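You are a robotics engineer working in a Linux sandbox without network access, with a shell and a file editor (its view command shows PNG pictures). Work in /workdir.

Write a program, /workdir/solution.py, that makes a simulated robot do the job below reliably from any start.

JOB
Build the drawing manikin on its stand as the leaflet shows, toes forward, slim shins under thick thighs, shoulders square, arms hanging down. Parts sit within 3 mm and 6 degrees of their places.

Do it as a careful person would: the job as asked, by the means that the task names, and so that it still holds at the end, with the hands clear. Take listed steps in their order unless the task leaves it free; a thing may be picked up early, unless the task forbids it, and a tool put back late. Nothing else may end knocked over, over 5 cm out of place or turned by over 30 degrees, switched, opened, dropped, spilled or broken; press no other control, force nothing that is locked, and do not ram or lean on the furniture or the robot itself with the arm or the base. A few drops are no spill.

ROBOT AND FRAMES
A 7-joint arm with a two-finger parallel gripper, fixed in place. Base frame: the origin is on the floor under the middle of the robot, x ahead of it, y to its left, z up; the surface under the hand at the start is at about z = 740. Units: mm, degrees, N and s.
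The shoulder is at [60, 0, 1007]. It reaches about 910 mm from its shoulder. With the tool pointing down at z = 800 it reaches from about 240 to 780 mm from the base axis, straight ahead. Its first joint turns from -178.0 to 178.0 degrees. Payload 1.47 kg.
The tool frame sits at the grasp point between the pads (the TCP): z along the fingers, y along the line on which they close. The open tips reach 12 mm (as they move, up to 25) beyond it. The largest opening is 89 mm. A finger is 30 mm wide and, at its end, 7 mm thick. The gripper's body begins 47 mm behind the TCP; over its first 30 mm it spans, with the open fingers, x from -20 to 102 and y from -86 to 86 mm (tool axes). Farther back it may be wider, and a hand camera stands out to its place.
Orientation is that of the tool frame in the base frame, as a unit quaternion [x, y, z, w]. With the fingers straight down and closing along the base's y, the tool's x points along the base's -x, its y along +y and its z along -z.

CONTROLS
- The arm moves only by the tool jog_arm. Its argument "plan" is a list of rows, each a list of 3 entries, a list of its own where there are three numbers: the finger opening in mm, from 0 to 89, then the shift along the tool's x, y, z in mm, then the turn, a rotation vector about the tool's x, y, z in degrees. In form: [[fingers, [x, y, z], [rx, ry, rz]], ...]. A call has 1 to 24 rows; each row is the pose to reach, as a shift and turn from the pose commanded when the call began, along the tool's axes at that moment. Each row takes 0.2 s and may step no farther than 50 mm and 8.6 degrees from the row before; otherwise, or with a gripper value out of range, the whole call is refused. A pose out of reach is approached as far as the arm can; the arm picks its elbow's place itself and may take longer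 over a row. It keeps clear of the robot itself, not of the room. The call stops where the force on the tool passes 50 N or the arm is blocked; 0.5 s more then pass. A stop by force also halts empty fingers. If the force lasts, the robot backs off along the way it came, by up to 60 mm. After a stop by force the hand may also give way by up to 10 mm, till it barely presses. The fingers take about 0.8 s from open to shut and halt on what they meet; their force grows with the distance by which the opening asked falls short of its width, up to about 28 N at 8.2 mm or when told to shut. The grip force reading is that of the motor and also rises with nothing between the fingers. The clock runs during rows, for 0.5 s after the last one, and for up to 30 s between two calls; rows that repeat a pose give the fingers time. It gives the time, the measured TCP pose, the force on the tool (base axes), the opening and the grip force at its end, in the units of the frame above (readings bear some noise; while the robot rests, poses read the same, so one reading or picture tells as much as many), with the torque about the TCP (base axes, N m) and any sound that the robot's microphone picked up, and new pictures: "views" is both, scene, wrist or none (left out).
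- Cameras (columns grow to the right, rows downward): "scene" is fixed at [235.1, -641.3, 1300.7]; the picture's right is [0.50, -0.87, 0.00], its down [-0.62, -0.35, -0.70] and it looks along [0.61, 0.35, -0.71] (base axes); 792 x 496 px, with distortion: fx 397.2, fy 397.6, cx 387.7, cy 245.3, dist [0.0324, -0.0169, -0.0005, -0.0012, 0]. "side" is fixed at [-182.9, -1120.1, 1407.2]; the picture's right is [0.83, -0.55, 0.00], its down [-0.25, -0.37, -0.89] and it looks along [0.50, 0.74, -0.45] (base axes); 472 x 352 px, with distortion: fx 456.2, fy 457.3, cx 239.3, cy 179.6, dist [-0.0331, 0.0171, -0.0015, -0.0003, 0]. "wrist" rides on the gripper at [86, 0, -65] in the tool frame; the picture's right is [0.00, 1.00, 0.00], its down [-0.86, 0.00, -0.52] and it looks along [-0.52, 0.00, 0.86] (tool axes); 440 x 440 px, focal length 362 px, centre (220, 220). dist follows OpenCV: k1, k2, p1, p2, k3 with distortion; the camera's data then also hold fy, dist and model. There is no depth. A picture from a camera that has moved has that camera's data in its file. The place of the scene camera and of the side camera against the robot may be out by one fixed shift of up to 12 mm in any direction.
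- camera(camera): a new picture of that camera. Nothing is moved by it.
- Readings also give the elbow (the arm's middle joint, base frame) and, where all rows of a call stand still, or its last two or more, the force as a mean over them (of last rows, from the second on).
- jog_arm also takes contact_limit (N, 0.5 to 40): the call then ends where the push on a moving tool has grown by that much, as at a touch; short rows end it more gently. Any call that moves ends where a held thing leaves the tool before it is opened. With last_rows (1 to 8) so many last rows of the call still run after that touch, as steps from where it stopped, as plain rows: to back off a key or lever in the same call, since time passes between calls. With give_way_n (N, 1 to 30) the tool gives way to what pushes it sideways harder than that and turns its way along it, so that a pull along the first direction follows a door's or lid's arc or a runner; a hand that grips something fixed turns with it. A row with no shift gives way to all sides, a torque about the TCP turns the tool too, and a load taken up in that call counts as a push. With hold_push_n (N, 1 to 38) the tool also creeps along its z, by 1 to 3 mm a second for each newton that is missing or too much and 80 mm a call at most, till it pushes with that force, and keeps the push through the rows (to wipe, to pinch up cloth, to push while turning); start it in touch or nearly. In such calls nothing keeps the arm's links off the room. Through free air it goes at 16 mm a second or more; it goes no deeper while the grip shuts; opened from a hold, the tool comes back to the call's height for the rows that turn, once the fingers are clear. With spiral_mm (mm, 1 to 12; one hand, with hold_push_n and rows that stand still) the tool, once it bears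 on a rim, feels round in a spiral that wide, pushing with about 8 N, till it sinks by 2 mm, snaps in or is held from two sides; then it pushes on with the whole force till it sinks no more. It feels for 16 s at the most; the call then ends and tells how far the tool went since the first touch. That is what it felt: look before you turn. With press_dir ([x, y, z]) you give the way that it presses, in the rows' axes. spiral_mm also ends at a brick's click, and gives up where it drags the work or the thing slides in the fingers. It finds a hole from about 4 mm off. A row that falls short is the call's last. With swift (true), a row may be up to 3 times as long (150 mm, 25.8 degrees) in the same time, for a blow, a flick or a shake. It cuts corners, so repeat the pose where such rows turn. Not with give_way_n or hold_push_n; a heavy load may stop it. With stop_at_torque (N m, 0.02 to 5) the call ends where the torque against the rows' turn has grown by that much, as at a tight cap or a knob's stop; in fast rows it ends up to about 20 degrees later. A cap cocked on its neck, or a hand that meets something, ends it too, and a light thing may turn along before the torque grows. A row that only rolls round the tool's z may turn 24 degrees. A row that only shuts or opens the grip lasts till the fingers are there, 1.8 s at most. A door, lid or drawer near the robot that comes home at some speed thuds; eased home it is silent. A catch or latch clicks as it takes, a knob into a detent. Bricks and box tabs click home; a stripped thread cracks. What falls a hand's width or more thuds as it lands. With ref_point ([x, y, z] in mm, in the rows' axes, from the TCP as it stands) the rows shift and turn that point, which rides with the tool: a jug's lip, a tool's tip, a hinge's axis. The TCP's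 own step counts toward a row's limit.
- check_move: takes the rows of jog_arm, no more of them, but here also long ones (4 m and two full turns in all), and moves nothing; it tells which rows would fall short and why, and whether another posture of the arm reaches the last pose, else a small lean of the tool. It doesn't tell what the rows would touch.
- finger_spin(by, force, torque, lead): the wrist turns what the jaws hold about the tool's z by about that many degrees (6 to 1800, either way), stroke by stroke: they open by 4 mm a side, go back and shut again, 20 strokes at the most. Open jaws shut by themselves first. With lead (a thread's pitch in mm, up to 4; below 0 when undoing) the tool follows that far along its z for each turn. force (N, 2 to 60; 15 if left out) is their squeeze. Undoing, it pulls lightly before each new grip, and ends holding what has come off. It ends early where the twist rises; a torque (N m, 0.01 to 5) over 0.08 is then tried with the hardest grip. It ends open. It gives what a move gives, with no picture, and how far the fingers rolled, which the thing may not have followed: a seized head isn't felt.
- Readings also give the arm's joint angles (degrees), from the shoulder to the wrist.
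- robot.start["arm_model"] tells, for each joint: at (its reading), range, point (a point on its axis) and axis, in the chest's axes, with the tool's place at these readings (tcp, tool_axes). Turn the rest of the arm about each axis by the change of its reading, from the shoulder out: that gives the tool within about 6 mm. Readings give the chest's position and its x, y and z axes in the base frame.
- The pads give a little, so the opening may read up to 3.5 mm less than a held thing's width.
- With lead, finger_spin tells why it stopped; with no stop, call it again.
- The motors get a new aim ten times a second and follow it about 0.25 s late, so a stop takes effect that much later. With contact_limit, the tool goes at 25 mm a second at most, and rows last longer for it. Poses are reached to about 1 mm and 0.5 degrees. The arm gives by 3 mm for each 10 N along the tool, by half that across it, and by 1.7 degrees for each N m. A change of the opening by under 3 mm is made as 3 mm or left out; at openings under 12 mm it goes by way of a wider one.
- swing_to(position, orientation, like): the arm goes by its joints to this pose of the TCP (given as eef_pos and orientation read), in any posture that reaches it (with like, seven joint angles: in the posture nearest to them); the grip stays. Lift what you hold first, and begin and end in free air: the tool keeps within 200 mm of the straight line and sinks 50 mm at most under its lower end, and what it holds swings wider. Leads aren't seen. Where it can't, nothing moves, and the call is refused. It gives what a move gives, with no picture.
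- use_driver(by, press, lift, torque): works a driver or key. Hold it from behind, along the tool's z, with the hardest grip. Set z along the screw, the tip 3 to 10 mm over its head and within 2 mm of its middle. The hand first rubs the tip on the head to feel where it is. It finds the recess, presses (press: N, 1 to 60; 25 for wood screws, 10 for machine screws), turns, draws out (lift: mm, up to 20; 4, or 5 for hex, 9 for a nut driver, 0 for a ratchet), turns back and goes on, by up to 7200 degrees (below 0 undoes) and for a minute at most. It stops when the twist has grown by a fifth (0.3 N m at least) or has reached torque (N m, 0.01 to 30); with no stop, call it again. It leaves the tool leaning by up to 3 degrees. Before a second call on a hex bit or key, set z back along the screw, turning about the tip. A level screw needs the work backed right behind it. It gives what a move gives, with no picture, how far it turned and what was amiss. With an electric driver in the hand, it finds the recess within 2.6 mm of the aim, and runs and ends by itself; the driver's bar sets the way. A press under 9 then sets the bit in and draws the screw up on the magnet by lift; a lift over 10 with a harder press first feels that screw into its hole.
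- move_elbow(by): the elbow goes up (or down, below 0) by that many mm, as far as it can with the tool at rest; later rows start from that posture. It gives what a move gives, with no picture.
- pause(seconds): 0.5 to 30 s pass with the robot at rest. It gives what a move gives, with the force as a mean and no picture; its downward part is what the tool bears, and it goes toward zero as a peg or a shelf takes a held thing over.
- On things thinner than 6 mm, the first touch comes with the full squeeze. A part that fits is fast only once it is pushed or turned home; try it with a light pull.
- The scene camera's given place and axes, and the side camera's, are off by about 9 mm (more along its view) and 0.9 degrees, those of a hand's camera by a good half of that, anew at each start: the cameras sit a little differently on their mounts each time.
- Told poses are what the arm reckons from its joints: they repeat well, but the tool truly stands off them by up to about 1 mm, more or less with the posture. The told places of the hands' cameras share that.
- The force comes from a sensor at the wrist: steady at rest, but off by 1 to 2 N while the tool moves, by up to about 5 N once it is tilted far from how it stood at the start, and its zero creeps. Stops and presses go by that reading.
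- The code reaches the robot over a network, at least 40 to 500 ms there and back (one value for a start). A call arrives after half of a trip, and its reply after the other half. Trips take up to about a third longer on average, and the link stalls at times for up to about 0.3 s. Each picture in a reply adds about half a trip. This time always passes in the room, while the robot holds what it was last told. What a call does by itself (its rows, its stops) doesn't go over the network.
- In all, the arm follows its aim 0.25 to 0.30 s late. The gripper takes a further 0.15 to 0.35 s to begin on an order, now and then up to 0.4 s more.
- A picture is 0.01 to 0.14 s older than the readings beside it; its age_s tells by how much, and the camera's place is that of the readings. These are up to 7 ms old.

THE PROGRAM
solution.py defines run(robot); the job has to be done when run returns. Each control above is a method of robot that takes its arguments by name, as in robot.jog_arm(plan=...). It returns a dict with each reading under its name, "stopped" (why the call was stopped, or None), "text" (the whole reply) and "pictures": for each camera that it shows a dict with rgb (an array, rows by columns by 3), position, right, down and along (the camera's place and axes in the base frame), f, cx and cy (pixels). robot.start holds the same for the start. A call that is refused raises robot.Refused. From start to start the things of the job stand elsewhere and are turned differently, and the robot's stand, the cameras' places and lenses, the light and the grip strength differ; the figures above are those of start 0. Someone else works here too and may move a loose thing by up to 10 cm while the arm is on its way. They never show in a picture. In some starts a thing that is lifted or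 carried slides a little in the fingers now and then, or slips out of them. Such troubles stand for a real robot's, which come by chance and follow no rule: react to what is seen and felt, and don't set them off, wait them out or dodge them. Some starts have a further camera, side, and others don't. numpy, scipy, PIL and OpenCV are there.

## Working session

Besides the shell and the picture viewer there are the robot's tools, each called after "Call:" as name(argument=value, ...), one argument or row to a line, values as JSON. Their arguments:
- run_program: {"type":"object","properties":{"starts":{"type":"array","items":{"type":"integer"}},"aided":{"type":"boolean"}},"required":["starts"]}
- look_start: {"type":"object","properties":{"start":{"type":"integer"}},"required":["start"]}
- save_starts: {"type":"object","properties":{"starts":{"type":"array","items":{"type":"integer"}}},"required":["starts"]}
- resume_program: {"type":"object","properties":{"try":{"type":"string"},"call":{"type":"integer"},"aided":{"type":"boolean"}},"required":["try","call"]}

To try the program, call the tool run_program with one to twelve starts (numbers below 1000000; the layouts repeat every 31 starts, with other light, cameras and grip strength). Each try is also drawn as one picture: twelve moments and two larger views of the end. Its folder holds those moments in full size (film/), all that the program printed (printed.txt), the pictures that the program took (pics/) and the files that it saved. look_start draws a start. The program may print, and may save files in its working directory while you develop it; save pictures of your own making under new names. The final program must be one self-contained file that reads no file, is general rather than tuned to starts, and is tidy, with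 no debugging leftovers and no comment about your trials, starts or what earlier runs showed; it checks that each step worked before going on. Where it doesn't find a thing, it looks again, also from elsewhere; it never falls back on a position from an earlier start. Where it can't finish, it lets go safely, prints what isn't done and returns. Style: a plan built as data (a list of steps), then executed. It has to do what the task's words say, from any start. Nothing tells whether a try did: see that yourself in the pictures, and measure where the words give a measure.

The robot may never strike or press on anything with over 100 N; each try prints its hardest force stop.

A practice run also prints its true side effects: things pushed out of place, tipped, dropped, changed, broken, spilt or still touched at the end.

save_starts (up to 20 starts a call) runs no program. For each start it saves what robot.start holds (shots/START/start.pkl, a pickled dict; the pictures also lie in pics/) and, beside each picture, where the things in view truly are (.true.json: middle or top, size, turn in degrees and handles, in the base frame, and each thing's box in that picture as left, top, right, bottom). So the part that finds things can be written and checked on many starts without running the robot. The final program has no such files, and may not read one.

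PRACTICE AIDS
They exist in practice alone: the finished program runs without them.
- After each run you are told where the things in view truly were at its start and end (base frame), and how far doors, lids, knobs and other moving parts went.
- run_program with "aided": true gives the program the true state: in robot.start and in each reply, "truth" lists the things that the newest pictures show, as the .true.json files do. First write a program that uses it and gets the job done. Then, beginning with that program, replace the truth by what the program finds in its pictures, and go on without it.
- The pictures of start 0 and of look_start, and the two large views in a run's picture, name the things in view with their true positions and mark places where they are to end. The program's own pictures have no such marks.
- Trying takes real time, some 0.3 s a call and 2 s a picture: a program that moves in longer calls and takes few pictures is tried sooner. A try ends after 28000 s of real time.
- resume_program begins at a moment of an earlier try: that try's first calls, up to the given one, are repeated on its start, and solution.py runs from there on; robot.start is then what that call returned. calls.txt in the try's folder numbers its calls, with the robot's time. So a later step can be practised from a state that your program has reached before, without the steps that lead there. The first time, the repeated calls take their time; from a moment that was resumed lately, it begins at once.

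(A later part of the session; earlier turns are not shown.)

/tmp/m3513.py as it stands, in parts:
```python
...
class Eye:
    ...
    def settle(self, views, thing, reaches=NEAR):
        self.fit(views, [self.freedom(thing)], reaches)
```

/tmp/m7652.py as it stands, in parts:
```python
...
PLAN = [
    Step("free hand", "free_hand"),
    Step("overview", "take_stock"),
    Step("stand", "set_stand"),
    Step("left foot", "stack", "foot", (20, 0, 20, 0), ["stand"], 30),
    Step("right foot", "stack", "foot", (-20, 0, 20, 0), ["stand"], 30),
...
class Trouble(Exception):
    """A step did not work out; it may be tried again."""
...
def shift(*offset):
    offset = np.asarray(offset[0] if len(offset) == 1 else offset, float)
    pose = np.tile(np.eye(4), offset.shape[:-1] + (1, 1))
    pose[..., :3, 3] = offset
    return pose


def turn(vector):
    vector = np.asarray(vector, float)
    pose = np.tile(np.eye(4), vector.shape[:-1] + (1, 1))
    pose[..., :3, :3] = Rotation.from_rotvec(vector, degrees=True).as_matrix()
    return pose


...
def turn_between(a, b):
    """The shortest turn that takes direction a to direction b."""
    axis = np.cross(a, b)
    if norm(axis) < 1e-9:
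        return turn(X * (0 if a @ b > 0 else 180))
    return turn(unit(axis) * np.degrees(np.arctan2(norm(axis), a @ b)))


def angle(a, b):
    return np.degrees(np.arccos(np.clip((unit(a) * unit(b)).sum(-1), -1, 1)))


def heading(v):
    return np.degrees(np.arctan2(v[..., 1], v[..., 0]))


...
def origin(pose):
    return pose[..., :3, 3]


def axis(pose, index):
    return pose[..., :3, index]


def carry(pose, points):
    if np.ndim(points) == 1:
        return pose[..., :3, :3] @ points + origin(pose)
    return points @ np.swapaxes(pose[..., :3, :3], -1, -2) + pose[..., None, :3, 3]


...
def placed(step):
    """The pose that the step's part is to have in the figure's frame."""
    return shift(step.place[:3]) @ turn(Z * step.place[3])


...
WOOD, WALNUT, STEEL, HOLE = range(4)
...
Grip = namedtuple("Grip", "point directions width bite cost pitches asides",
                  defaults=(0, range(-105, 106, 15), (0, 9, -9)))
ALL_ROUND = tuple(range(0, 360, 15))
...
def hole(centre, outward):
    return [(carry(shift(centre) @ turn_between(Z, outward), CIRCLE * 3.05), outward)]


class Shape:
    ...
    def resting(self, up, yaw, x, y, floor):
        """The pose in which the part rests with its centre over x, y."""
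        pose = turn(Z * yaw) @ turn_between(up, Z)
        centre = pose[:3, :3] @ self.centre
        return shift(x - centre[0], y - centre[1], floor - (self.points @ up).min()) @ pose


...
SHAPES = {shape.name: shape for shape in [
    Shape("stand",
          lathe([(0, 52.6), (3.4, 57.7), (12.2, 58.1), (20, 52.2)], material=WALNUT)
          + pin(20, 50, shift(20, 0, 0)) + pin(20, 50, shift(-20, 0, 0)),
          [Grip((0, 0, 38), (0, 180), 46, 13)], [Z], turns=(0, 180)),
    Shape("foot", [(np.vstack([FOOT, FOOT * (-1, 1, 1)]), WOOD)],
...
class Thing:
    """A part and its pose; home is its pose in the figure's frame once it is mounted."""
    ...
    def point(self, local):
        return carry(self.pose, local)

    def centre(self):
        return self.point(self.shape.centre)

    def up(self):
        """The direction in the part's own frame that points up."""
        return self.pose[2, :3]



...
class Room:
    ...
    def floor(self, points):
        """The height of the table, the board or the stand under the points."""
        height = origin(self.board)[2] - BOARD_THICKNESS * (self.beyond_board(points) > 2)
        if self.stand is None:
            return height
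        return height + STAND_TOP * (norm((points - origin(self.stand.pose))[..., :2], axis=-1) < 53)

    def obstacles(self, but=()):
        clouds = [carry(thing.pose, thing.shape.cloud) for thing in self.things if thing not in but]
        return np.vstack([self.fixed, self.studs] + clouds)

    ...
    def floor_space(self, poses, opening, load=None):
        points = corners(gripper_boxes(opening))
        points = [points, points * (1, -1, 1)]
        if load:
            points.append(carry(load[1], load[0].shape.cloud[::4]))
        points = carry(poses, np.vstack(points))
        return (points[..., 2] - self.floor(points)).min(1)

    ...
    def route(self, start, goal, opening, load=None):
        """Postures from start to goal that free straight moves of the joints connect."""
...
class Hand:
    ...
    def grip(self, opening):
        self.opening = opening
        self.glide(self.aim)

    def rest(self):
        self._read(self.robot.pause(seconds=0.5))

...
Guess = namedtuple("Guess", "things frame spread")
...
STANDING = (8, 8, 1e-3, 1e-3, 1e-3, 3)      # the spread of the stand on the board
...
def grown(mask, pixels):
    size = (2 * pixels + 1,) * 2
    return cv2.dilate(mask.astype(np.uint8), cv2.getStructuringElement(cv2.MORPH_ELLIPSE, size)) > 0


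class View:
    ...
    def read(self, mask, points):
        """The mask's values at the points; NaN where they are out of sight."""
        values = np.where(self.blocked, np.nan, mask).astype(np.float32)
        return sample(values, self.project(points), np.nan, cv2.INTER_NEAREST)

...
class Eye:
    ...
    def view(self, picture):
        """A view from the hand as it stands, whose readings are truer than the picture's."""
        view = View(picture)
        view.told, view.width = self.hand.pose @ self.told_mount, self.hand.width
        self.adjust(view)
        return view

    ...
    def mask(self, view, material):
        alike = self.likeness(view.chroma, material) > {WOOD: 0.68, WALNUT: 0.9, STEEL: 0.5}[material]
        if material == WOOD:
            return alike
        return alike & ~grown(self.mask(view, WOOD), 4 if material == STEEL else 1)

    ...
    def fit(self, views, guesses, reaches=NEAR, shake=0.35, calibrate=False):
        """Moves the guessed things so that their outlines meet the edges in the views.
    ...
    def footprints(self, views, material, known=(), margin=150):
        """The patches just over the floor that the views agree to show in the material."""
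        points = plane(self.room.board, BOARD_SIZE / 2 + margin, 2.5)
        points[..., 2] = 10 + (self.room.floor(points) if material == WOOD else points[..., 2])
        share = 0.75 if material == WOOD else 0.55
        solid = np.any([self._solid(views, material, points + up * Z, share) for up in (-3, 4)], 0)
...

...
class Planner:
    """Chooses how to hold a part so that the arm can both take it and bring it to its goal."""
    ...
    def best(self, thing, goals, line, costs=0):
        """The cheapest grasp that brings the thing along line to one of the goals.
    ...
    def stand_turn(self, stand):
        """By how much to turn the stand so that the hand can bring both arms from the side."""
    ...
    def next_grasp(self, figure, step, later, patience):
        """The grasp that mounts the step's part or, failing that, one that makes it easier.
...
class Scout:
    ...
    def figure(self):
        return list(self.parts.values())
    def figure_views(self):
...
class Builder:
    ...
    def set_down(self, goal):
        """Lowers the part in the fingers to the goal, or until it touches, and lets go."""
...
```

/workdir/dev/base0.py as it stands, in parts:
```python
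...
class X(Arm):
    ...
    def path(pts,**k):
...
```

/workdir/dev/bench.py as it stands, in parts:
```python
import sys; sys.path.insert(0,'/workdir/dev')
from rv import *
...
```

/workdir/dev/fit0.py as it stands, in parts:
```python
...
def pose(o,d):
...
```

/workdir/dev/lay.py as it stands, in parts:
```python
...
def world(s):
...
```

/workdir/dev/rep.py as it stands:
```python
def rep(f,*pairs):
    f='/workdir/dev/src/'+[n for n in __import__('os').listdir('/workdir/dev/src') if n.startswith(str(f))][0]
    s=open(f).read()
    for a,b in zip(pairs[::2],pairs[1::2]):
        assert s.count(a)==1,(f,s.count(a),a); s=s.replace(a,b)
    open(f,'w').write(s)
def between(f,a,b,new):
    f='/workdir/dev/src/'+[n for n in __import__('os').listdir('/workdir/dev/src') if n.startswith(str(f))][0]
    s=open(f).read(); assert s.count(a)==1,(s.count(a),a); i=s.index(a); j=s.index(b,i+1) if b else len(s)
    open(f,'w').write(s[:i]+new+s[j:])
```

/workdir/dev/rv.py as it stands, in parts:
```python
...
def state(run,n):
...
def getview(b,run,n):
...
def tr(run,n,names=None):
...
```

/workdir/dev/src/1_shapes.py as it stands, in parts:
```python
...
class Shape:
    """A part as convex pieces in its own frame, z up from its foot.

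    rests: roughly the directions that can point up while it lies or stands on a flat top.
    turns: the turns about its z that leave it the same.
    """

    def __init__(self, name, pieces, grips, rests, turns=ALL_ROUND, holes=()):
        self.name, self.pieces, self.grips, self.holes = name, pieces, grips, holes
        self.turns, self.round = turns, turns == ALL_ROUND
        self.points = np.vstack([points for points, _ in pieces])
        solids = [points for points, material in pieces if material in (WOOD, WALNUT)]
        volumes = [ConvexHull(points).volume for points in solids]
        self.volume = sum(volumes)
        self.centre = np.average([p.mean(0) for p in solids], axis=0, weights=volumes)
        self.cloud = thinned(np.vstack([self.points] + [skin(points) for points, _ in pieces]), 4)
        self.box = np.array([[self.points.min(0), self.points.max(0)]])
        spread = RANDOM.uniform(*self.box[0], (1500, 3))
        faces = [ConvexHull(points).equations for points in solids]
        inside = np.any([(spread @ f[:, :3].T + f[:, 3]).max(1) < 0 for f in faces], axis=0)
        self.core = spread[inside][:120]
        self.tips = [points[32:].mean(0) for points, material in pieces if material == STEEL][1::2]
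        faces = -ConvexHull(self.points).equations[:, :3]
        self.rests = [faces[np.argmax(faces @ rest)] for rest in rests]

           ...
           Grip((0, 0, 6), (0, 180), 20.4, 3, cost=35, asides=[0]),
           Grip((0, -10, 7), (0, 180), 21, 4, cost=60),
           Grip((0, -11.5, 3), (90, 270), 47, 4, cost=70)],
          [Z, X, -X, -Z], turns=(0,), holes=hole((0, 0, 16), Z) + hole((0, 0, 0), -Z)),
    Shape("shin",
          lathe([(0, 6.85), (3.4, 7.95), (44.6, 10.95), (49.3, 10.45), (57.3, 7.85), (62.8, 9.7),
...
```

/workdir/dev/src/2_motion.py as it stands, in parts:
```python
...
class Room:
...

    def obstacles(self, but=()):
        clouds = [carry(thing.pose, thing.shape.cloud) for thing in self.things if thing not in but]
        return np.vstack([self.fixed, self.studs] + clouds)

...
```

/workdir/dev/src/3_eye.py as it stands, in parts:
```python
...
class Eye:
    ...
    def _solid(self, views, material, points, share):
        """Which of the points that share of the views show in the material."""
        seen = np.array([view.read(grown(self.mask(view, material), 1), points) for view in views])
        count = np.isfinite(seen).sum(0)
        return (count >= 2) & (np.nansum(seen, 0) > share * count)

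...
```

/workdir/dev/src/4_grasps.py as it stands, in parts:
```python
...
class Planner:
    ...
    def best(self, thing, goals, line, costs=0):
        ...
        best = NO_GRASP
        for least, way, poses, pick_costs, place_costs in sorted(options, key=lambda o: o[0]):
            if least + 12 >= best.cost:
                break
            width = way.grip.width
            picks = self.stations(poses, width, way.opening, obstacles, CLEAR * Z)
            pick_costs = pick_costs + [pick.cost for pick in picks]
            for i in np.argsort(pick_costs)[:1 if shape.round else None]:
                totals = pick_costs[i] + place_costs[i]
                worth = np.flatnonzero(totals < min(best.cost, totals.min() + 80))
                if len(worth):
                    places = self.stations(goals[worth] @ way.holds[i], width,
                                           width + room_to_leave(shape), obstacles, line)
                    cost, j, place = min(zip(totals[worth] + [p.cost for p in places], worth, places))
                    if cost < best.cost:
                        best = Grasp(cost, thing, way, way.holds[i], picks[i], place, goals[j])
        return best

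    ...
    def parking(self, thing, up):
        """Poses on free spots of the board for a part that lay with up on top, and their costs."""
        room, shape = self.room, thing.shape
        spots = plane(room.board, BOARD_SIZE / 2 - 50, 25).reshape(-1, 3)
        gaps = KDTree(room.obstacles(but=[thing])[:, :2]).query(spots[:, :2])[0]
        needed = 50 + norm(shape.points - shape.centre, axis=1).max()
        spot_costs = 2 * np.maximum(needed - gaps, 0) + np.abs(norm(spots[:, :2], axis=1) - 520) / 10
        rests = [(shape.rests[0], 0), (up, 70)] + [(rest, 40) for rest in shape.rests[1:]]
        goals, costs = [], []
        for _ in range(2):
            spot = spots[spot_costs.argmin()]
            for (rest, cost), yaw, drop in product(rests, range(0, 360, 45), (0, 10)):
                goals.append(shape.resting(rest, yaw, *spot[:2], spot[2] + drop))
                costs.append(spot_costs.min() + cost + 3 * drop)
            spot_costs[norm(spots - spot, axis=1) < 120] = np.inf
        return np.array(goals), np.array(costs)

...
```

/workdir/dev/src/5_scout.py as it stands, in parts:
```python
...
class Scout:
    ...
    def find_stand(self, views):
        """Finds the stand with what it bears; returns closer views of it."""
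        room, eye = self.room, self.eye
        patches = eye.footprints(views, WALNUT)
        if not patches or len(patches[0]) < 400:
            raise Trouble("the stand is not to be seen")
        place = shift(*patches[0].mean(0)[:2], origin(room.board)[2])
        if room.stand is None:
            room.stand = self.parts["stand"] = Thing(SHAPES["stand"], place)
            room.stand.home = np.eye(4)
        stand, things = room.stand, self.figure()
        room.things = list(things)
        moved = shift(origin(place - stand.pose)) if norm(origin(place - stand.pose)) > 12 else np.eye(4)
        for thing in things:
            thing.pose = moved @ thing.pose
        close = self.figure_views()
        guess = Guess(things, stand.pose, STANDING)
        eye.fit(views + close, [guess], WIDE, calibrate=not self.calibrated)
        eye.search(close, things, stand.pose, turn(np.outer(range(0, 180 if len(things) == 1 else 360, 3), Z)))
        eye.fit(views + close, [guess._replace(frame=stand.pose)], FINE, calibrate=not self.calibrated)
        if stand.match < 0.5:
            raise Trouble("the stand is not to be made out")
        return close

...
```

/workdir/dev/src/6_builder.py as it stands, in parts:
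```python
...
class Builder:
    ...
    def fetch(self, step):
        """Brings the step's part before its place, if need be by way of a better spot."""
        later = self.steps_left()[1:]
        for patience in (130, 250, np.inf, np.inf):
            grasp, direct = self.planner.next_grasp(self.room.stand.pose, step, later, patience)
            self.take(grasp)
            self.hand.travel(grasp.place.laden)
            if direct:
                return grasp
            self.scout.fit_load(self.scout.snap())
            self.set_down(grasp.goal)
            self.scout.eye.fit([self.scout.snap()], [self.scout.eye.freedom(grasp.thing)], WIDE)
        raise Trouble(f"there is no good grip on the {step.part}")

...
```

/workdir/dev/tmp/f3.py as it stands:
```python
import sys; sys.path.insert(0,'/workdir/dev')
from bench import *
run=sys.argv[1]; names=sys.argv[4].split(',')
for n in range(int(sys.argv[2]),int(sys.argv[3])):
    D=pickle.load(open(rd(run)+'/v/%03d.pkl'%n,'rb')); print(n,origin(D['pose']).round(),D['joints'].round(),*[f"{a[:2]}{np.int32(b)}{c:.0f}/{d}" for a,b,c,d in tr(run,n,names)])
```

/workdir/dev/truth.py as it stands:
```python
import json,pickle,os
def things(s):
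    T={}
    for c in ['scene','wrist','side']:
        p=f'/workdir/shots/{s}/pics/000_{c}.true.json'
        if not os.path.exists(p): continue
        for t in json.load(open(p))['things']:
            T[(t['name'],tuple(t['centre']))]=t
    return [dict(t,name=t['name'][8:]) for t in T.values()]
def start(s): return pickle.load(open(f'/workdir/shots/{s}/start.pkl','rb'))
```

View /tmp/a.png

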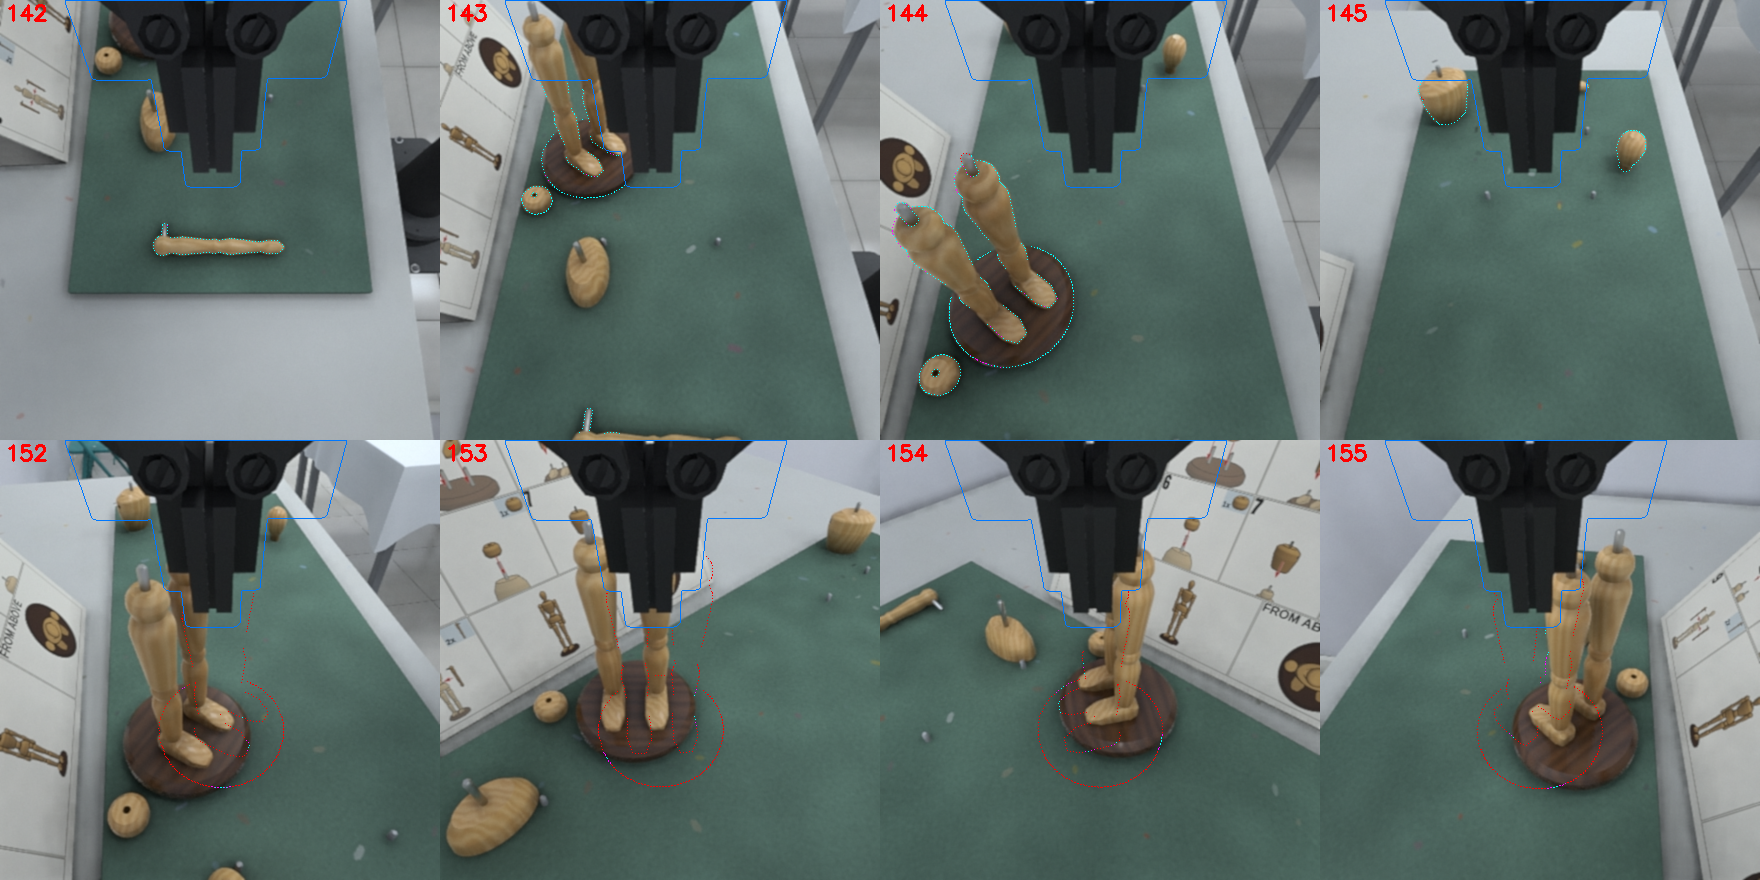

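```bash
cd /workdir/dev; export OMP_NUM_THREADS=1 OPENBLAS_NUM_THREADS=1; cat > tmp/e1.py <<'EOF'
import sys; sys.path.insert(0,'/workdir/dev')
from rep import *
between(5,'''        patches = eye.footprints(views, WALNUT)
''','''        close = self.figure_views()
''','''        if room.stand is None:
            room.stand = self.parts["stand"] = Thing(SHAPES["stand"], room.board)
            room.stand.home = np.eye(4)
        stand, things = room.stand, self.figure()
        room.things = list(things)
        if self.calibrated:
            eye.fit(views, [Guess(things, stand.pose, STANDING)])
        if stand.match < 0.6:
            patches = eye.footprints(views, WALNUT)
            if not patches or len(patches[0]) < 400:
                raise Trouble("the stand is not to be seen")
            moved = shift((patches[0].mean(0) - origin(stand.pose)) * (1, 1, 0))
            for thing in things:
                thing.pose = moved @ thing.pose
''')
rep(3,'''        """Which of the points that share of the views show in the material."""
        seen = np.array([view.read(grown(self.mask(view, material), 1), points) for view in views])
''','''        """Which of the points that share of the views show in the material; wood hides walnut."""
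        seen = np.array([view.read(np.where(self.mask(view, WOOD) & (material == WALNUT), np.nan,
                                            grown(self.mask(view, material), 1)), points) for view in views])
''')
EOF
python tmp/e1.py; python tmp/slips.py 029 031; cat > tmp/f6.py <<'EOF'
import sys; sys.path.insert(0,'/workdir/dev')
from bench import *
for run,n0 in (('031_21',142),('031_2',134),('031_2',213),('031_21',1),('031_13',1),('031_8',1)):
    b,v=state(run,n0+14); V=[getview(b,run,k) for k in range(n0,n0+10)]
    P=b.scout.eye.footprints(V,WALNUT); print(run,[len(p) for p in P[:3]],P[0].mean(0)[:2],tr(run,n0+12,['stand']))
EOF
python tmp/f6.py
```

```text
029_start0 12
029_start2 9 #1foot:[-4.7, 0.3, 0.4] #1foot:DROP(late)+57s
029_start4 14
029_start5 13
029_start6 16
029_start9 14 #3foot:[2.4, 0.8, -0.3] #4foot:[-1.5, 6.1, 1.6]
031_start1 12 #12head:DROP+6s
031_start10 11 #11head:DROP+7s
031_start13 5 #2foot:[-3.3, 0.1, 0.2] #3foot:DROP(late)+28s
031_start14 13
031_start2 12 #2foot:DROP+6s #3foot:[2.3, -0.4, 0.2] #9hips:[0.4, 3.6, -0.4] #12head:DROP+4s
031_start20 17
031_start21 15 #6foot:[-3.0, 0.2, 0.1] #12hips:DROP+7s #13hips:[0.5, 2.0, 0.1] #15chest:DROP+6s
031_start25 13
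031_start3 13
031_start30 15 #2foot:[-3.2, -0.1, -1.2] #14arm:[0.6, 1.2, -0.7]
031_start7 15 #6thigh:DROP+7s
031_start8 13 #2foot:[-2.1, 0.1, 0.2]
031_21 [1173, 98, 81] [481.62 476.23] [('stand', [477.0, 477.0, 774.0], -84.0, 0)]
031_2 [887, 109] [621.41 109.69] [('stand', [618.0, 104.0, 774.0], 155.0, 0)]
031_2 [871, 114] [621.9  108.63] [('stand', [612.0, 103.0, 774.0], 161.0, 0)]
031_21 [1586, 65] [519.6  417.18] [('stand', [519.0, 417.0, 774.0], -79.0, 0)]
031_13 [1587, 115, 10] [527.97 444.36] [('stand', [528.0, 444.0, 774.0], -45.0, 0)]
031_8 [1577, 65, 8] [348.94 384.07] [('stand', [349.0, 384.0, 774.0], -168.0, 0)]
```

```bash
cd /workdir/runs; grep -A2 "take head" 029_*/notes.txt 030*/notes.txt 031_*/notes.txt | grep -v '^--' | cut -c1-150; tail -5 031_start10/calls.txt; grep -n "" 031_start10/calls.txt | head -3
```

```text
029_start0/notes.txt:1302  77 take head 22.11 0 [  -0.97   -3.64   48.06 -134.84 -103.47  -17.75] [0.46 0.32 0.  ] 1.00 124.00
029_start0/notes.txt-1312  77 width 32.70 [-0.35  0.34  0.24]
029_start0/notes.txt-1331  78 load head [-0.18 -0.11  0.24  0.09  0.06  0.11] 0.59 0.00 110.00
029_start4/notes.txt:1192  75 take head 67.23 16.50 [  0.   -19.7   34.98 -90.73 -90.73 -52.38] [-0.9  -0.18 -0.19] 0.99 119.00
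029_start4/notes.txt-1198  75 width 31.60 [0.46 0.03 0.35]
029_start4/notes.txt-1214  76 load head [-0.38 -0.29 -0.05  0.38  0.02  1.26] 0.94 0.00 131.00
029_start5/notes.txt:1171  86 take head 6.24 0 [   0.     -0.     48.55 -155.88   90.      0.  ] [ 0.04 -0.19  0.  ] 1.00 129.00
029_start5/notes.txt-1182  86 width 32.70 [-0.37 -0.12  0.35]
029_start5/notes.txt-1195  87 load head [ 0.46 -0.02  0.1   0.14  0.03 -0.27] 0.72 0.00 115.00
029_start6/notes.txt:1194  90 take head 6.27 0 [  0.     0.    48.55 155.88  90.    -0.  ] [-0.07  0.22 -0.  ] 1.00 117.00
029_start6/notes.txt-1205  90 width 31.60 [ 0.41 -0.29  0.25]
029_start6/notes.txt-1218  91 load head [-0.15 -0.06  0.16  0.79  0.01  0.19] 0.75 0.00 104.00
029_start9/notes.txt:1238  82 take head 6.29 0 [   0.     -0.     48.55 -178.46   23.49    0.  ] [ 0.37 -0.1   0.  ] 1.00 127.00
029_start9/notes.txt-1245  82 width 32.80 [0.21 0.23 0.14]
029_start9/notes.txt-1261  83 load head [ 0.    0.26  0.5   0.71 -0.52 -0.13] 0.59 0.00 118.00
031_start1/notes.txt:1474 101 take head 11.03 0 [  -3.26   -1.88   48.06 -168.77  -45.22  -22.22] [ 0.12 -0.26 -0.  ] 1.00 128.00
031_start1/notes.txt-1482 101 width 32.00 [-0.47 -0.   -0.26]
031_start1/notes.txt-1488 101 TROUBLE the head slipped in the fingers
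031_start10/notes.txt:1159  74 take head 11.02 0 [   2.66    2.66   48.06   63.5  -153.31    8.36] [ 0.13 -0.3   0.  ] 1.00 132.00
031_start10/notes.txt-1166  74 width 32.90 [ 0.15  0.26 -0.15]
031_start10/notes.txt-1173  74 TROUBLE the head slipped in the fingers
031_start14/notes.txt:1319  74 take head 7.00 0 [ -0.     0.    48.55  90.   155.88  -0.  ] [-0.09  0.09 -0.  ] 1.00 122.00
031_start14/notes.txt-1328  74 width 32.50 [0.13 0.26 0.25]
031_start14/notes.txt-1342  75 load head [-0.43 -0.14  0.28  0.62  0.02 -0.1 ] 0.95 0.00 99.00
031_start2/notes.txt:1374  99 take head 11.18 0 [   0.97    3.64   48.06  102.01 -132.95   13.43] [0.65 0.15 0.  ] 1.00 132.00
031_start2/notes.txt-1384  99 width 32.80 [ 0.49 -0.55  0.14]
031_start2/notes.txt-1388  99 TROUBLE the head slipped in the fingers
031_start20/notes.txt:1418  89 take head 14.11 0 [   0.     -3.77   48.06 -119.27 -119.27  -15.7 ] [-0.05  0.1   0.  ] 1.00 136.00
031_start20/notes.txt-1426  89 width 32.40 [ 0.18 -0.28  0.14]
031_start20/notes.txt-1438  90 load head [ 0.11 -0.11  0.06  0.14  0.17 -0.58] 0.90 0.00 101.00
031_start20/notes.txt:2050 116 take head 5.80 0 [   0.     -0.     48.55 -166.3    68.88    0.  ] [ 0.06 -0.03  0.13] 0.99 78.00
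031_start20/notes.txt-2058 116 width 32.40 [ 0.37 -0.07 -0.1 ]
031_start20/notes.txt-2102 120 filled left foot 0.99
031_start25/notes.txt:1523  77 take head 6.34 0 [   0.     -0.     48.55 -180.      0.      0.  ] [-0.05  0.31  0.  ] 1.00 115.00
031_start25/notes.txt-1533  77 width 32.90 [-0.23  0.32  0.14]
031_start25/notes.txt-1546  78 load head [-0.03  0.04  0.37  0.23 -0.12  0.02] 1.00 0.00 103.00
031_start3/notes.txt:1265  86 take head 7.54 0 [   0.     -0.     48.55 -178.46   23.49    0.  ] [ 0.01 -0.08 -0.  ] 1.00 132.00
031_start3/notes.txt-1275  86 width 31.50 [-0.07  0.13  0.04]
031_start3/notes.txt-1287  87 load head [-0.01  0.21  0.29  0.19  0.05  0.03] 0.82 0.00 71.00
031_start30/notes.txt:1326  74 take head 6.28 0 [ -0.     0.    48.55 127.28 127.28  -0.  ] [-0.02 -0.17  0.  ] 1.00 119.00
031_start30/notes.txt-1337  74 width 31.90 [-0.46  0.46  0.44]
031_start30/notes.txt-1356  75 load head [-0.09 -0.01  0.15 -0.14  0.16  0.06] 1.00 0.00 100.00
031_start7/notes.txt:1542 105 take head 11.05 0 [  -3.26   -1.88   48.06 -168.77  -45.22  -22.22] [-0.06  0.45  0.  ] 1.00 139.00
031_start7/notes.txt-1552 105 width 32.90 [0.42 0.06 0.44]
031_start7/notes.txt-1565 106 load head [-0.1  -0.18  0.2   0.29  0.23  0.16] 0.98 0.00 109.00
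031_start8/notes.txt:1275  81 take head 6.25 0 [  0.     0.    48.55 166.3   68.88  -0.  ] [-0.56  0.13  0.  ] 1.00 121.00
031_start8/notes.txt-1284  81 width 32.50 [-0.08  0.05  0.55]
031_start8/notes.txt-1299  82 load head [0.33 0.01 0.24 0.25 0.05 0.18] 0.76 0.00 55.00
930 1510.5 s camera
931 1513.9 s swing_to
932 1515.1 s pause
933 1515.2 s camera
934 1520.2 s jog_arm
1:1 0.9 s jog_arm
2:2 3.1 s swing_to
3:3 5.6 s swing_to
```

```bash
cd /workdir/dev; export OMP_NUM_THREADS=1 OPENBLAS_NUM_THREADS=1; python tmp/f3.py 031_10 74 88 head | cut -c1-150;  python tmp/f3.py 031_1 101 112 head | cut -c1-150; python tmp/f3.py 031_2 99 110 head | cut -c1-150; grep -n "take chest" -A4 ../runs/031_start21/notes.txt | cut -c1-150
```

```text
74 [657. -50. 876.] [ -1.  39.   0.  76. -11.  76. 139.] he[644 -63 775]-58/0
75 [ 608.  125. 1027.] [  10.   17.    4.   85.   -2.   79. -121.] he[907 240 754]4/76
76 [ 452.  280. 1095.] [ 36.   2.   0.  94.  -0.  86. -99.] he[907 240 754]4/76
77 [ 354.  378. 1026.] [ 44.   1.   9. 106.   0.  74. -82.] he[907 240 754]4/76
78 [ 227.  506. 1027.] [ 68.  11.   4.  93.  -0.  76. -62.] he[907 240 754]4/76
79 [ 100.  633. 1026.] [ 85.  36.   3.  57.  -1.  88. -48.] he[907 240 754]4/76
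80 [ 274.  470. 1026.] [ 69.   7.  -3.  99.  -0.  73. 111.] he[907 240 754]4/76
81 [ 402.  343. 1026.] [ 56.   0. -11. 107.  -0.  72.  91.] he[907 240 754]4/76
82 [ 557.  186. 1095.] [21. 11. -1. 83.  0. 86. 66.] he[907 240 754]4/76
83 [ 655.   88. 1026.] [ 8. 25.  0. 74.  0. 80. 54.] he[907 240 754]4/76
84 [ 729.   15. 1048.] [  5.  32.  -0.  63. -11.  74.  52.] he[907 240 754]4/76
85 [ 438.  394. 1074.] [ 55.  20.   0.  75. -21.  93. -70.] he[907 240 754]4/76
86 [ 381.  303. 1073.] [  52.  -15.    1.  119.  -22.   69. -106.] he[907 240 754]4/76
87 [ 478.  126. 1074.] [  6. -19.   2. 124.  21.  64. 114.] he[907 240 754]4/76
101 [630. -47. 876.] [ -6.  18.  -1. 114.  15.  37. -45.] he[647 -40 775]119/0
102 [ 654.   97. 1021.] [   6.   27.    4.   72.   -2.   82. -143.] he[713 167 763]-43/76
103 [ 529.  227. 1021.] [  25.    9.    1.   97.   -0.   75. -128.] he[713 167 763]-43/76
104 [ 429.  390. 1021.] [ 44.  12.   3.  93.  -0.  75. -87.] he[713 167 763]-43/76
105 [ 305.  519. 1022.] [ 62.  20.   3.  82.  -1.  78. -69.] he[713 167 763]-43/76
106 [ 154.  615. 1022.] [ 80.  32.   3.  65.  -1.  84. -72.] he[713 167 763]-43/76
107 [ 348.  471. 1021.] [ 60.  14.  -1.  90.  -0.  75. 105.] he[713 167 763]-43/76
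108 [ 472.  343. 1021.] [41. 11. -1. 95.  0. 74. 86.] he[713 167 763]-43/76
109 [ 625.  184. 1090.] [18. 26. -0. 62.  0. 92. 64.] he[713 167 763]-43/76
110 [ 687.   60. 1022.] [ 5. 33.  0. 63.  0. 84. 72.] he[713 167 763]-43/76
111 [ 742.   63. 1046.] [ 13.  29.  -1.  72. -28.  64.  68.] he[713 167 763]-43/76
99 [417. 209. 876.] [ 26.   5.   9. 126. -11.  62. 147.] he[412 192 775]-117/0
100 [ 539.  165. 1096.] [  15.    6.    4.   88.   -1.   86. -115.] he[455 333 763]147/76
101 [ 442.  264. 1026.] [  23.   -3.   12.  110.    0.   73. -100.] he[455 333 763]147/76
102 [ 316.  392. 1026.] [ 33.  -2.  24. 109.   1.  73. -79.] he[455 333 763]147/76
103 [ 189.  520. 1026.] [ 73.  12.   3.  93.  -0.  76. -58.] he[455 333 763]147/76
104 [  63.  648. 1027.] [ 88.  41.   2.  49.  -1.  90. -45.] he[455 333 763]147/76
105 [ 225.  467. 1027.] [ 71.   3.  -1. 104.  -0.  73. 116.] he[455 333 763]147/76
106 [ 352.  338. 1027.] [ 49.  -6.   1. 114.   0.  72.  94.] he[455 333 763]147/76
107 [ 478.  209. 1026.] [ 37.  -2. -10. 110.  -0.  72.  72.] he[455 333 763]147/76
108 [ 584.   22. 1095.] [ 3. 10. -1. 84.  1. 86. 67.] he[455 333 763]147/76
109 [ 693.  -69. 1027.] [-4. 36. -4. 57.  3. 87. 58.] he[455 333 763]147/76
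339:2957 224 take chest 64.20 40 [   0.      4.09   51.09  110.4  -110.4    29.58] [0.4  0.36 0.  ] 1.00 236.00
340-2968 224 width 61.20 [ 0.24 -0.08  0.01]
341-2974 224 TROUBLE the chest slipped in the fingers
342-2974 224 STEP free hand
343-2985 224 STEP overview
```

```bash
cd /workdir/dev; export OMP_NUM_THREADS=1 OPENBLAS_NUM_THREADS=1; cat > tmp/e1.py <<'EOF'
import sys; sys.path.insert(0,'/workdir/dev')
from rep import *
rep(1,'''           Grip((0, -10, 7), (0, 180), 21, 4, cost=60),
''','''           Grip((0, -10, 7), (0, 180), 21, 4, cost=60, pitches=range(-180, 180, 15)),
''','''          [Z, X, -X, -Z], turns=(0,), holes''','''          [Z, X, -X, -Y, (0, 0.4, -1)], turns=(0,), holes''')
rep(4,'''                costs.append(spot_costs.min() + cost + 3 * drop)
''','''                costs.append(spot_costs.min() + cost + 3 * drop + 200 * (rest[2] < -0.5))
''')
EOF
python tmp/e1.py; cat > tmp/t9.py <<'EOF'
import sys; sys.path.insert(0,'/workdir/dev')
from lay import *
# fallen parts: python t9.py seed count part[,rest]
rng=np.random.default_rng(int(sys.argv[1])); want=sys.argv[3].split(',')
for trial in range(int(sys.argv[2])):
    s=int(rng.integers(31)); st,room,hand,eye=world(s); pl=Planner(room); stand=room.stand=[t for t in room.things if t.shape.name=='stand'][0]; stand.home=np.eye(4)
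    room.studs=room.studs[KDTree(np.vstack([carry(t.pose,t.shape.cloud) for t in room.things])).query(room.studs)[0]>8]
    d=pl.stand_turn(stand); stand.pose=stand.pose@turn(Z*d)
    if axis(stand.pose,1)@origin(stand.pose)<0: stand.pose=stand.pose@turn(Z*180)
    i=rng.choice([i for i,p in enumerate(PLAN) if p.part and want[0] in (p.part,'any')]); p=PLAN[i]
    for q in PLAN[3:i]:
        t=[t for t in room.things if t.home is None and t.shape.name==q.part][0]; t.home=placed(q); t.pose=stand.pose@t.home
    t=[t for t in room.things if t.home is None and t.shape.name==p.part][0]; c=t.centre(); ob=KDTree(room.obstacles(but=[t]))
    k=int(want[1]) if len(want)>1 else int(rng.integers(1,len(t.shape.rests)))
    while True:
        x=c+rng.normal(0,60,3); t.pose=t.shape.resting(t.shape.rests[k],rng.uniform(0,360),*x[:2],room.floor(x)); pts=carry(t.pose,t.shape.cloud)
        if ob.query(pts)[0].min()>3 and np.ptp(room.floor(pts))==0: break
    if t.shape.round: t.pose=t.pose@turn(Z*(heading(t.up())+90))
    out=f'{s:2d} {p.part} rest{k} r={norm(x[:2]):.0f} uv={carry(inv(room.board),x)[:2].round()} gap={ob.query(pts)[0].min():.0f}'; t0=time.time(); q=hand.joints
    try:
        for pat in (130,250,np.inf,np.inf):
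            g,direct=pl.next_grasp(stand.pose,p,PLAN[i+1:],pat) if p.part in('arm',) or len([u for u in room.things if u.home is None and u.shape is t.shape])==1 else (lambda keep:(room.things.remove(keep),pl.next_grasp(stand.pose,p,PLAN[i+1:],pat))[1])([u for u in room.things if u.home is None and u.shape is t.shape and u is not t][0])
            room.route(q,g.pick.empty,g.way.opening); room.route(g.pick.laden,g.place.laden,g.way.grip.width,(g.thing,inv(g.hold))); q=g.place.empty
            g.thing.pose=g.goal; out+=f' {"D" if direct else "P"}[{g.thing.shape.name[:2]} {g.cost:.0f} {angle(axis(g.pick.pose,2),-Z):.0f}/{angle(axis(g.place.pose,2),-Z):.0f}'+('' if direct else f' up{g.thing.up().round(1)}')+']'
            if direct: break
        else: out+=' FAIL loop'
    except Trouble as e: out+=f' FAIL {e}'
    print(out,round(time.time()-t0),flush=True)
EOF
(python tmp/t9.py 1 12 foot,4 > /tmp/ta.txt 2>&1 & python tmp/t9.py 2 12 foot > /tmp/tb.txt 2>&1; wait); cat /tmp/ta.txt /tmp/tb.txt
```

```text
14 foot rest4 r=727 uv=[305. 117.] gap=28 FAIL the foot is out of the hand's reach 8
26 foot rest4 r=421 uv=[-143.  -41.] gap=37 P[th 29 0/0 up[0. 0. 1.]] FAIL the foot is out of the hand's reach 18
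26 foot rest4 r=585 uv=[145. 126.] gap=46 P[sh 34 0/0 up[0. 0. 1.]] FAIL the foot is out of the hand's reach 19
 3 foot rest4 r=366 uv=[ 252. -306.] gap=227 FAIL the foot is out of the hand's reach 10
22 foot rest4 r=669 uv=[-348.  109.] gap=9 P[wa 19 0/0 up[0. 0. 1.]] P[ar 57 2/2 up[0.3 1.  0. ]] FAIL the foot is out of the hand's reach 28
11 foot rest4 r=627 uv=[-42. 141.] gap=48 P[th 13 0/0 up[0. 0. 1.]] FAIL the foot is out of the hand's reach 22
24 foot rest4 r=519 uv=[-214.   19.] gap=17 FAIL the foot is out of the hand's reach 12
 1 foot rest4 r=810 uv=[-320.  220.] gap=45 P[hi 46 15/15 up[0. 0. 1.]] FAIL the foot is out of the hand's reach 4
17 foot rest4 r=458 uv=[ 255. -106.] gap=42 P[he 7 0/0 up[0. 0. 1.]] FAIL the foot is out of the hand's reach 24
26 foot rest4 r=534 uv=[165.  67.] gap=27 P[he 11 0/0 up[0. 0. 1.]] P[sh 33 0/0 up[0. 0. 1.]] FAIL the foot is out of the hand's reach 35
 7 foot rest4 r=410 uv=[ 109. -109.] gap=23 P[sh 17 0/0 up[0. 0. 1.]] FAIL the foot is out of the hand's reach 23
26 foot rest4 r=500 uv=[131.  43.] gap=61 P[he 11 0/0 up[0. 0. 1.]] P[sh 33 0/0 up[0. 0. 1.]] FAIL the foot is out of the hand's reach 36
25 foot rest1 r=274 uv=[ 150. -287.] gap=110 P[fo 164 15/15 up[ 1. -0. -0.]] P[fo 122 3/3 up[ 1. -0. -0.]] P[fo 122 3/3 up[ 1. -0. -0.]] P[fo 122 3/3 up[ 1. -0. -0.]] FAIL loop 27
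 9 foot rest1 r=715 uv=[411.  77.] gap=6 P[fo 123 3/3 up[ 1. -0. -0.]] P[fo 122 3/3 up[ 1. -0. -0.]] P[fo 122 3/3 up[ 1. -0. -0.]] P[fo 122 3/3 up[ 1. -0. -0.]] FAIL loop 21
 1 foot rest2 r=873 uv=[-362.  277.] gap=100 FAIL the foot is out of the hand's reach 1
10 foot rest1 r=556 uv=[161. -33.] gap=42 P[fo 122 3/3 up[ 1. -0. -0.]] P[fo 122 3/3 up[ 1. -0. -0.]] P[fo 122 3/3 up[ 1. -0. -0.]] P[fo 122 3/3 up[ 1. -0. -0.]] FAIL loop 23
18 foot rest2 r=596 uv=[-91. 109.] gap=55 P[fo 122 3/3 up[-1. -0. -0.]] P[fo 122 3/3 up[-1. -0. -0.]] P[fo 122 3/3 up[-1. -0. -0.]] P[fo 122 3/3 up[-1. -0. -0.]] FAIL loop 27
12 foot rest4 r=561 uv=[192.  -2.] gap=46 P[sh 10 0/0 up[0. 0. 1.]] FAIL the foot is out of the hand's reach 25
15 foot rest4 r=476 uv=[-165. -125.] gap=7 P[hi 40 0/0 up[0. 0. 1.]] P[hi 24 0/0 up[0. 0. 1.]] P[hi 24 0/0 up[0. 0. 1.]] P[hi 24 0/0 up[0. 0. 1.]] FAIL loop 44
18 foot rest2 r=476 uv=[-223.  -15.] gap=26 P[fo 123 3/3 up[-1. -0. -0.]] P[fo 122 3/3 up[-1. -0. -0.]] P[fo 122 3/3 up[-1. -0. -0.]] P[fo 122 3/3 up[-1. -0. -0.]] FAIL loop 25
17 foot rest3 r=588 uv=[373. -31.] gap=4 P[fo 137 2/2 up[ 0. -1.  0.]] P[fo 83 2/2 up[ 0. -1.  0.]] P[fo 83 2/2 up[ 0. -1.  0.]] P[fo 83 2/2 up[ 0. -1.  0.]] FAIL loop 57
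 7 foot rest4 r=502 uv=[-350.  -87.] gap=17 P[hi 35 0/0 up[0. 0. 1.]] P[ar 32 2/2 up[0.3 1.  0. ]] FAIL the foot is out of the hand's reach 23
18 foot rest3 r=741 uv=[ 40. 234.] gap=16 FAIL the foot is out of the hand's reach 1
 3 foot rest1 r=388 uv=[-131.  -58.] gap=56 P[fo 133 3/3 up[ 1. -0. -0.]] P[fo 133 3/3 up[ 1. -0. -0.]] P[fo 133 3/3 up[ 1. -0. -0.]] P[fo 133 3/3 up[ 1. -0. -0.]] FAIL loop 18
```

```bash
cd /workdir/dev; export OMP_NUM_THREADS=1 OPENBLAS_NUM_THREADS=1; cat > tmp/e1.py <<'EOF'
import sys; sys.path.insert(0,'/workdir/dev')
from rep import *
rep(1,'''    turns: the turns about its z that leave it the same.
''','''    turns: the turns about its z that leave it the same.
    tipped: directions pointing up from which it falls back onto its foot.
''','''turns=ALL_ROUND, holes=()):
        self.name, self.pieces, self.grips, self.holes = name, pieces, grips, holes
        self.turns, self.round = turns, turns == ALL_ROUND
''','''turns=ALL_ROUND, holes=(), tipped=()):
        self.name, self.pieces, self.grips, self.holes = name, pieces, grips, holes
        self.turns, self.round, self.tipped = turns, turns == ALL_ROUND, np.array(tipped)
''','''turns=(0,), holes=hole((0, 0, 16), Z) + hole((0, 0, 0), -Z)),
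''','''turns=(0,),
          holes=hole((0, 0, 16), Z) + hole((0, 0, 0), -Z),
          tipped=[(0.6, 0, 0.8), (-0.6, 0, 0.8), (0, 0.8, 0.6), (0, -0.6, 0.8)]),
''')
rep(2,'''    def obstacles(self, but=()):
''','''    def settle(self, thing):
        """Gives a part that was let go the pose in which it comes to rest."""
        lowest = min(carry(thing.pose, thing.shape.points), key=lambda point: point[2])
        righting = turn_between(axis(thing.pose, 2), Z) if thing.up()[2] > 0.5 else np.eye(4)
        thing.pose = shift(*lowest[:2], self.floor(lowest)) @ righting @ shift(-lowest) @ thing.pose

    def obstacles(self, but=()):
''')
rep(4,'''        rests = [(shape.rests[0], 0), (up, 70)] + [(rest, 40) for rest in shape.rests[1:]]
''','','''            for (rest, cost), yaw, drop in product(rests, range(0, 360, 45), (0, 10)):
''','''            for rest, yaw, drop in product([up, *shape.rests, *shape.tipped], range(0, 360, 45), (0, 9, 18)):
''','''spot_costs.min() + cost + 3 * drop + 200 * (rest[2] < -0.5))''','''spot_costs.min() + 3 * drop + 300 * (shape.rests[0][2] - rest[2]) ** 2)''',
'''                totals = pick_costs[i] + place_costs[i]
''','''                totals = pick_costs[i] + place_costs[i]
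                if totals.min() >= best.cost:
                    continue
                totals[self.room.floor_space(goals @ way.holds[i], width) < 1.8] = np.inf
''')
rep(6,'''            self.set_down(grasp.goal)
''','''            self.set_down(grasp.goal)
            self.room.settle(grasp.thing)
''')
EOF
python tmp/e1.py; sed -i "s/g.thing.pose=g.goal; out+=\(.*\)$/g.thing.pose=g.goal; out+=\1; direct or room.settle(g.thing)/" tmp/t9.py
(python tmp/t9.py 1 12 foot,4 > /tmp/ta.txt 2>&1 & python tmp/t9.py 2 12 foot > /tmp/tb.txt 2>&1; wait); cat /tmp/ta.txt /tmp/tb.txt
```

```text
14 foot rest4 r=727 uv=[305. 117.] gap=28 P[fo 1199 7/7 up[ 0.   0.4 -0.9]] P[fo 241 37/67 up[0.  0.8 0.6]] D[fo 38 0/0] 18
26 foot rest4 r=421 uv=[-143.  -41.] gap=37 P[fo 1201 7/7 up[ 0.   0.4 -0.9]] P[fo 1201 7/7 up[ 0.   0.4 -0.9]] P[fo 1201 7/7 up[ 0.   0.4 -0.9]] P[fo 1201 7/7 up[ 0.   0.4 -0.9]] FAIL loop 43
26 foot rest4 r=585 uv=[145. 126.] gap=46 P[fo 1207 7/7 up[ 0.   0.4 -0.9]] P[fo 1201 7/7 up[ 0.   0.4 -0.9]] P[fo 1201 7/7 up[ 0.   0.4 -0.9]] P[fo 1201 7/7 up[ 0.   0.4 -0.9]] FAIL loop 44
 3 foot rest4 r=366 uv=[ 252. -306.] gap=227 P[fo 256 37/67 up[0.  0.8 0.6]] D[fo 38 0/0] 7
22 foot rest4 r=669 uv=[-348.  109.] gap=9 P[fo 1197 7/7 up[ 0.   0.4 -0.9]] P[fo 249 37/67 up[0.  0.8 0.6]] D[fo 39 0/0] 17
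11 foot rest4 r=627 uv=[-42. 141.] gap=48 P[fo 1196 7/7 up[ 0.   0.4 -0.9]] P[fo 244 37/67 up[0.  0.8 0.6]] D[fo 38 0/0] 19
24 foot rest4 r=519 uv=[-214.   19.] gap=17 P[fo 244 37/67 up[0.  0.8 0.6]] D[fo 37 0/0] 7
 1 foot rest4 r=810 uv=[-320.  220.] gap=45 P[hi 46 15/15 up[0. 0. 1.]] FAIL the foot is out of the hand's reach 4
17 foot rest4 r=458 uv=[ 255. -106.] gap=42 P[fo 247 37/67 up[0.  0.8 0.6]] D[fo 38 0/0] 7
26 foot rest4 r=534 uv=[165.  67.] gap=27 P[fo 259 37/67 up[0.  0.8 0.6]] D[fo 38 0/0] 9
 7 foot rest4 r=410 uv=[ 109. -109.] gap=23 P[fo 1205 8/8 up[ 0.   0.4 -0.9]] P[fo 1202 7/7 up[ 0.   0.4 -0.9]] P[fo 1202 7/7 up[ 0.   0.4 -0.9]] P[fo 1202 7/7 up[ 0.   0.4 -0.9]] FAIL loop 49
26 foot rest4 r=500 uv=[131.  43.] gap=61 P[fo 1201 7/7 up[ 0.   0.4 -0.9]] P[fo 1201 7/7 up[ 0.   0.4 -0.9]] P[fo 1201 7/7 up[ 0.   0.4 -0.9]] P[fo 1201 7/7 up[ 0.   0.4 -0.9]] FAIL loop 46
25 foot rest1 r=274 uv=[ 150. -287.] gap=110 P[fo 162 45/8 up[0.6 0.  0.8]] D[fo 37 0/0] 10
 9 foot rest1 r=715 uv=[411.  77.] gap=6 P[fo 155 3/53 up[0.6 0.  0.8]] D[fo 38 0/0] 8
 1 foot rest2 r=873 uv=[-362.  277.] gap=100 FAIL the foot is out of the hand's reach 1
10 foot rest1 r=556 uv=[161. -33.] gap=42 P[fo 153 45/8 up[0.6 0.  0.8]] D[fo 37 0/0] 10
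18 foot rest2 r=596 uv=[-91. 109.] gap=55 P[fo 155 3/53 up[-0.6  0.   0.8]] D[fo 38 0/0] 10
12 foot rest4 r=561 uv=[192.  -2.] gap=46 P[fo 243 37/67 up[0.  0.8 0.6]] D[fo 37 0/0] 7
15 foot rest4 r=476 uv=[-165. -125.] gap=7 P[fo 279 37/67 up[0.  0.8 0.6]] D[fo 37 0/0] 7
18 foot rest2 r=476 uv=[-223.  -15.] gap=26 P[fo 153 45/8 up[-0.6  0.   0.8]] D[fo 37 0/0] 11
17 foot rest3 r=588 uv=[373. -31.] gap=4 P[fo 124 13/38 up[ 0.  -0.6  0.8]] D[fo 38 0/0] 15
 7 foot rest4 r=502 uv=[-350.  -87.] gap=17 P[fo 1214 7/7 up[ 0.   0.4 -0.9]] P[fo 1202 7/7 up[ 0.   0.4 -0.9]] P[fo 1202 7/7 up[ 0.   0.4 -0.9]] P[fo 1202 7/7 up[ 0.   0.4 -0.9]] FAIL loop 45
18 foot rest3 r=741 uv=[ 40. 234.] gap=16 FAIL the foot is out of the hand's reach 1
 3 foot rest1 r=388 uv=[-131.  -58.] gap=56 P[fo 207 16/38 up[0.6 0.  0.8]] D[fo 37 0/0] 11
```

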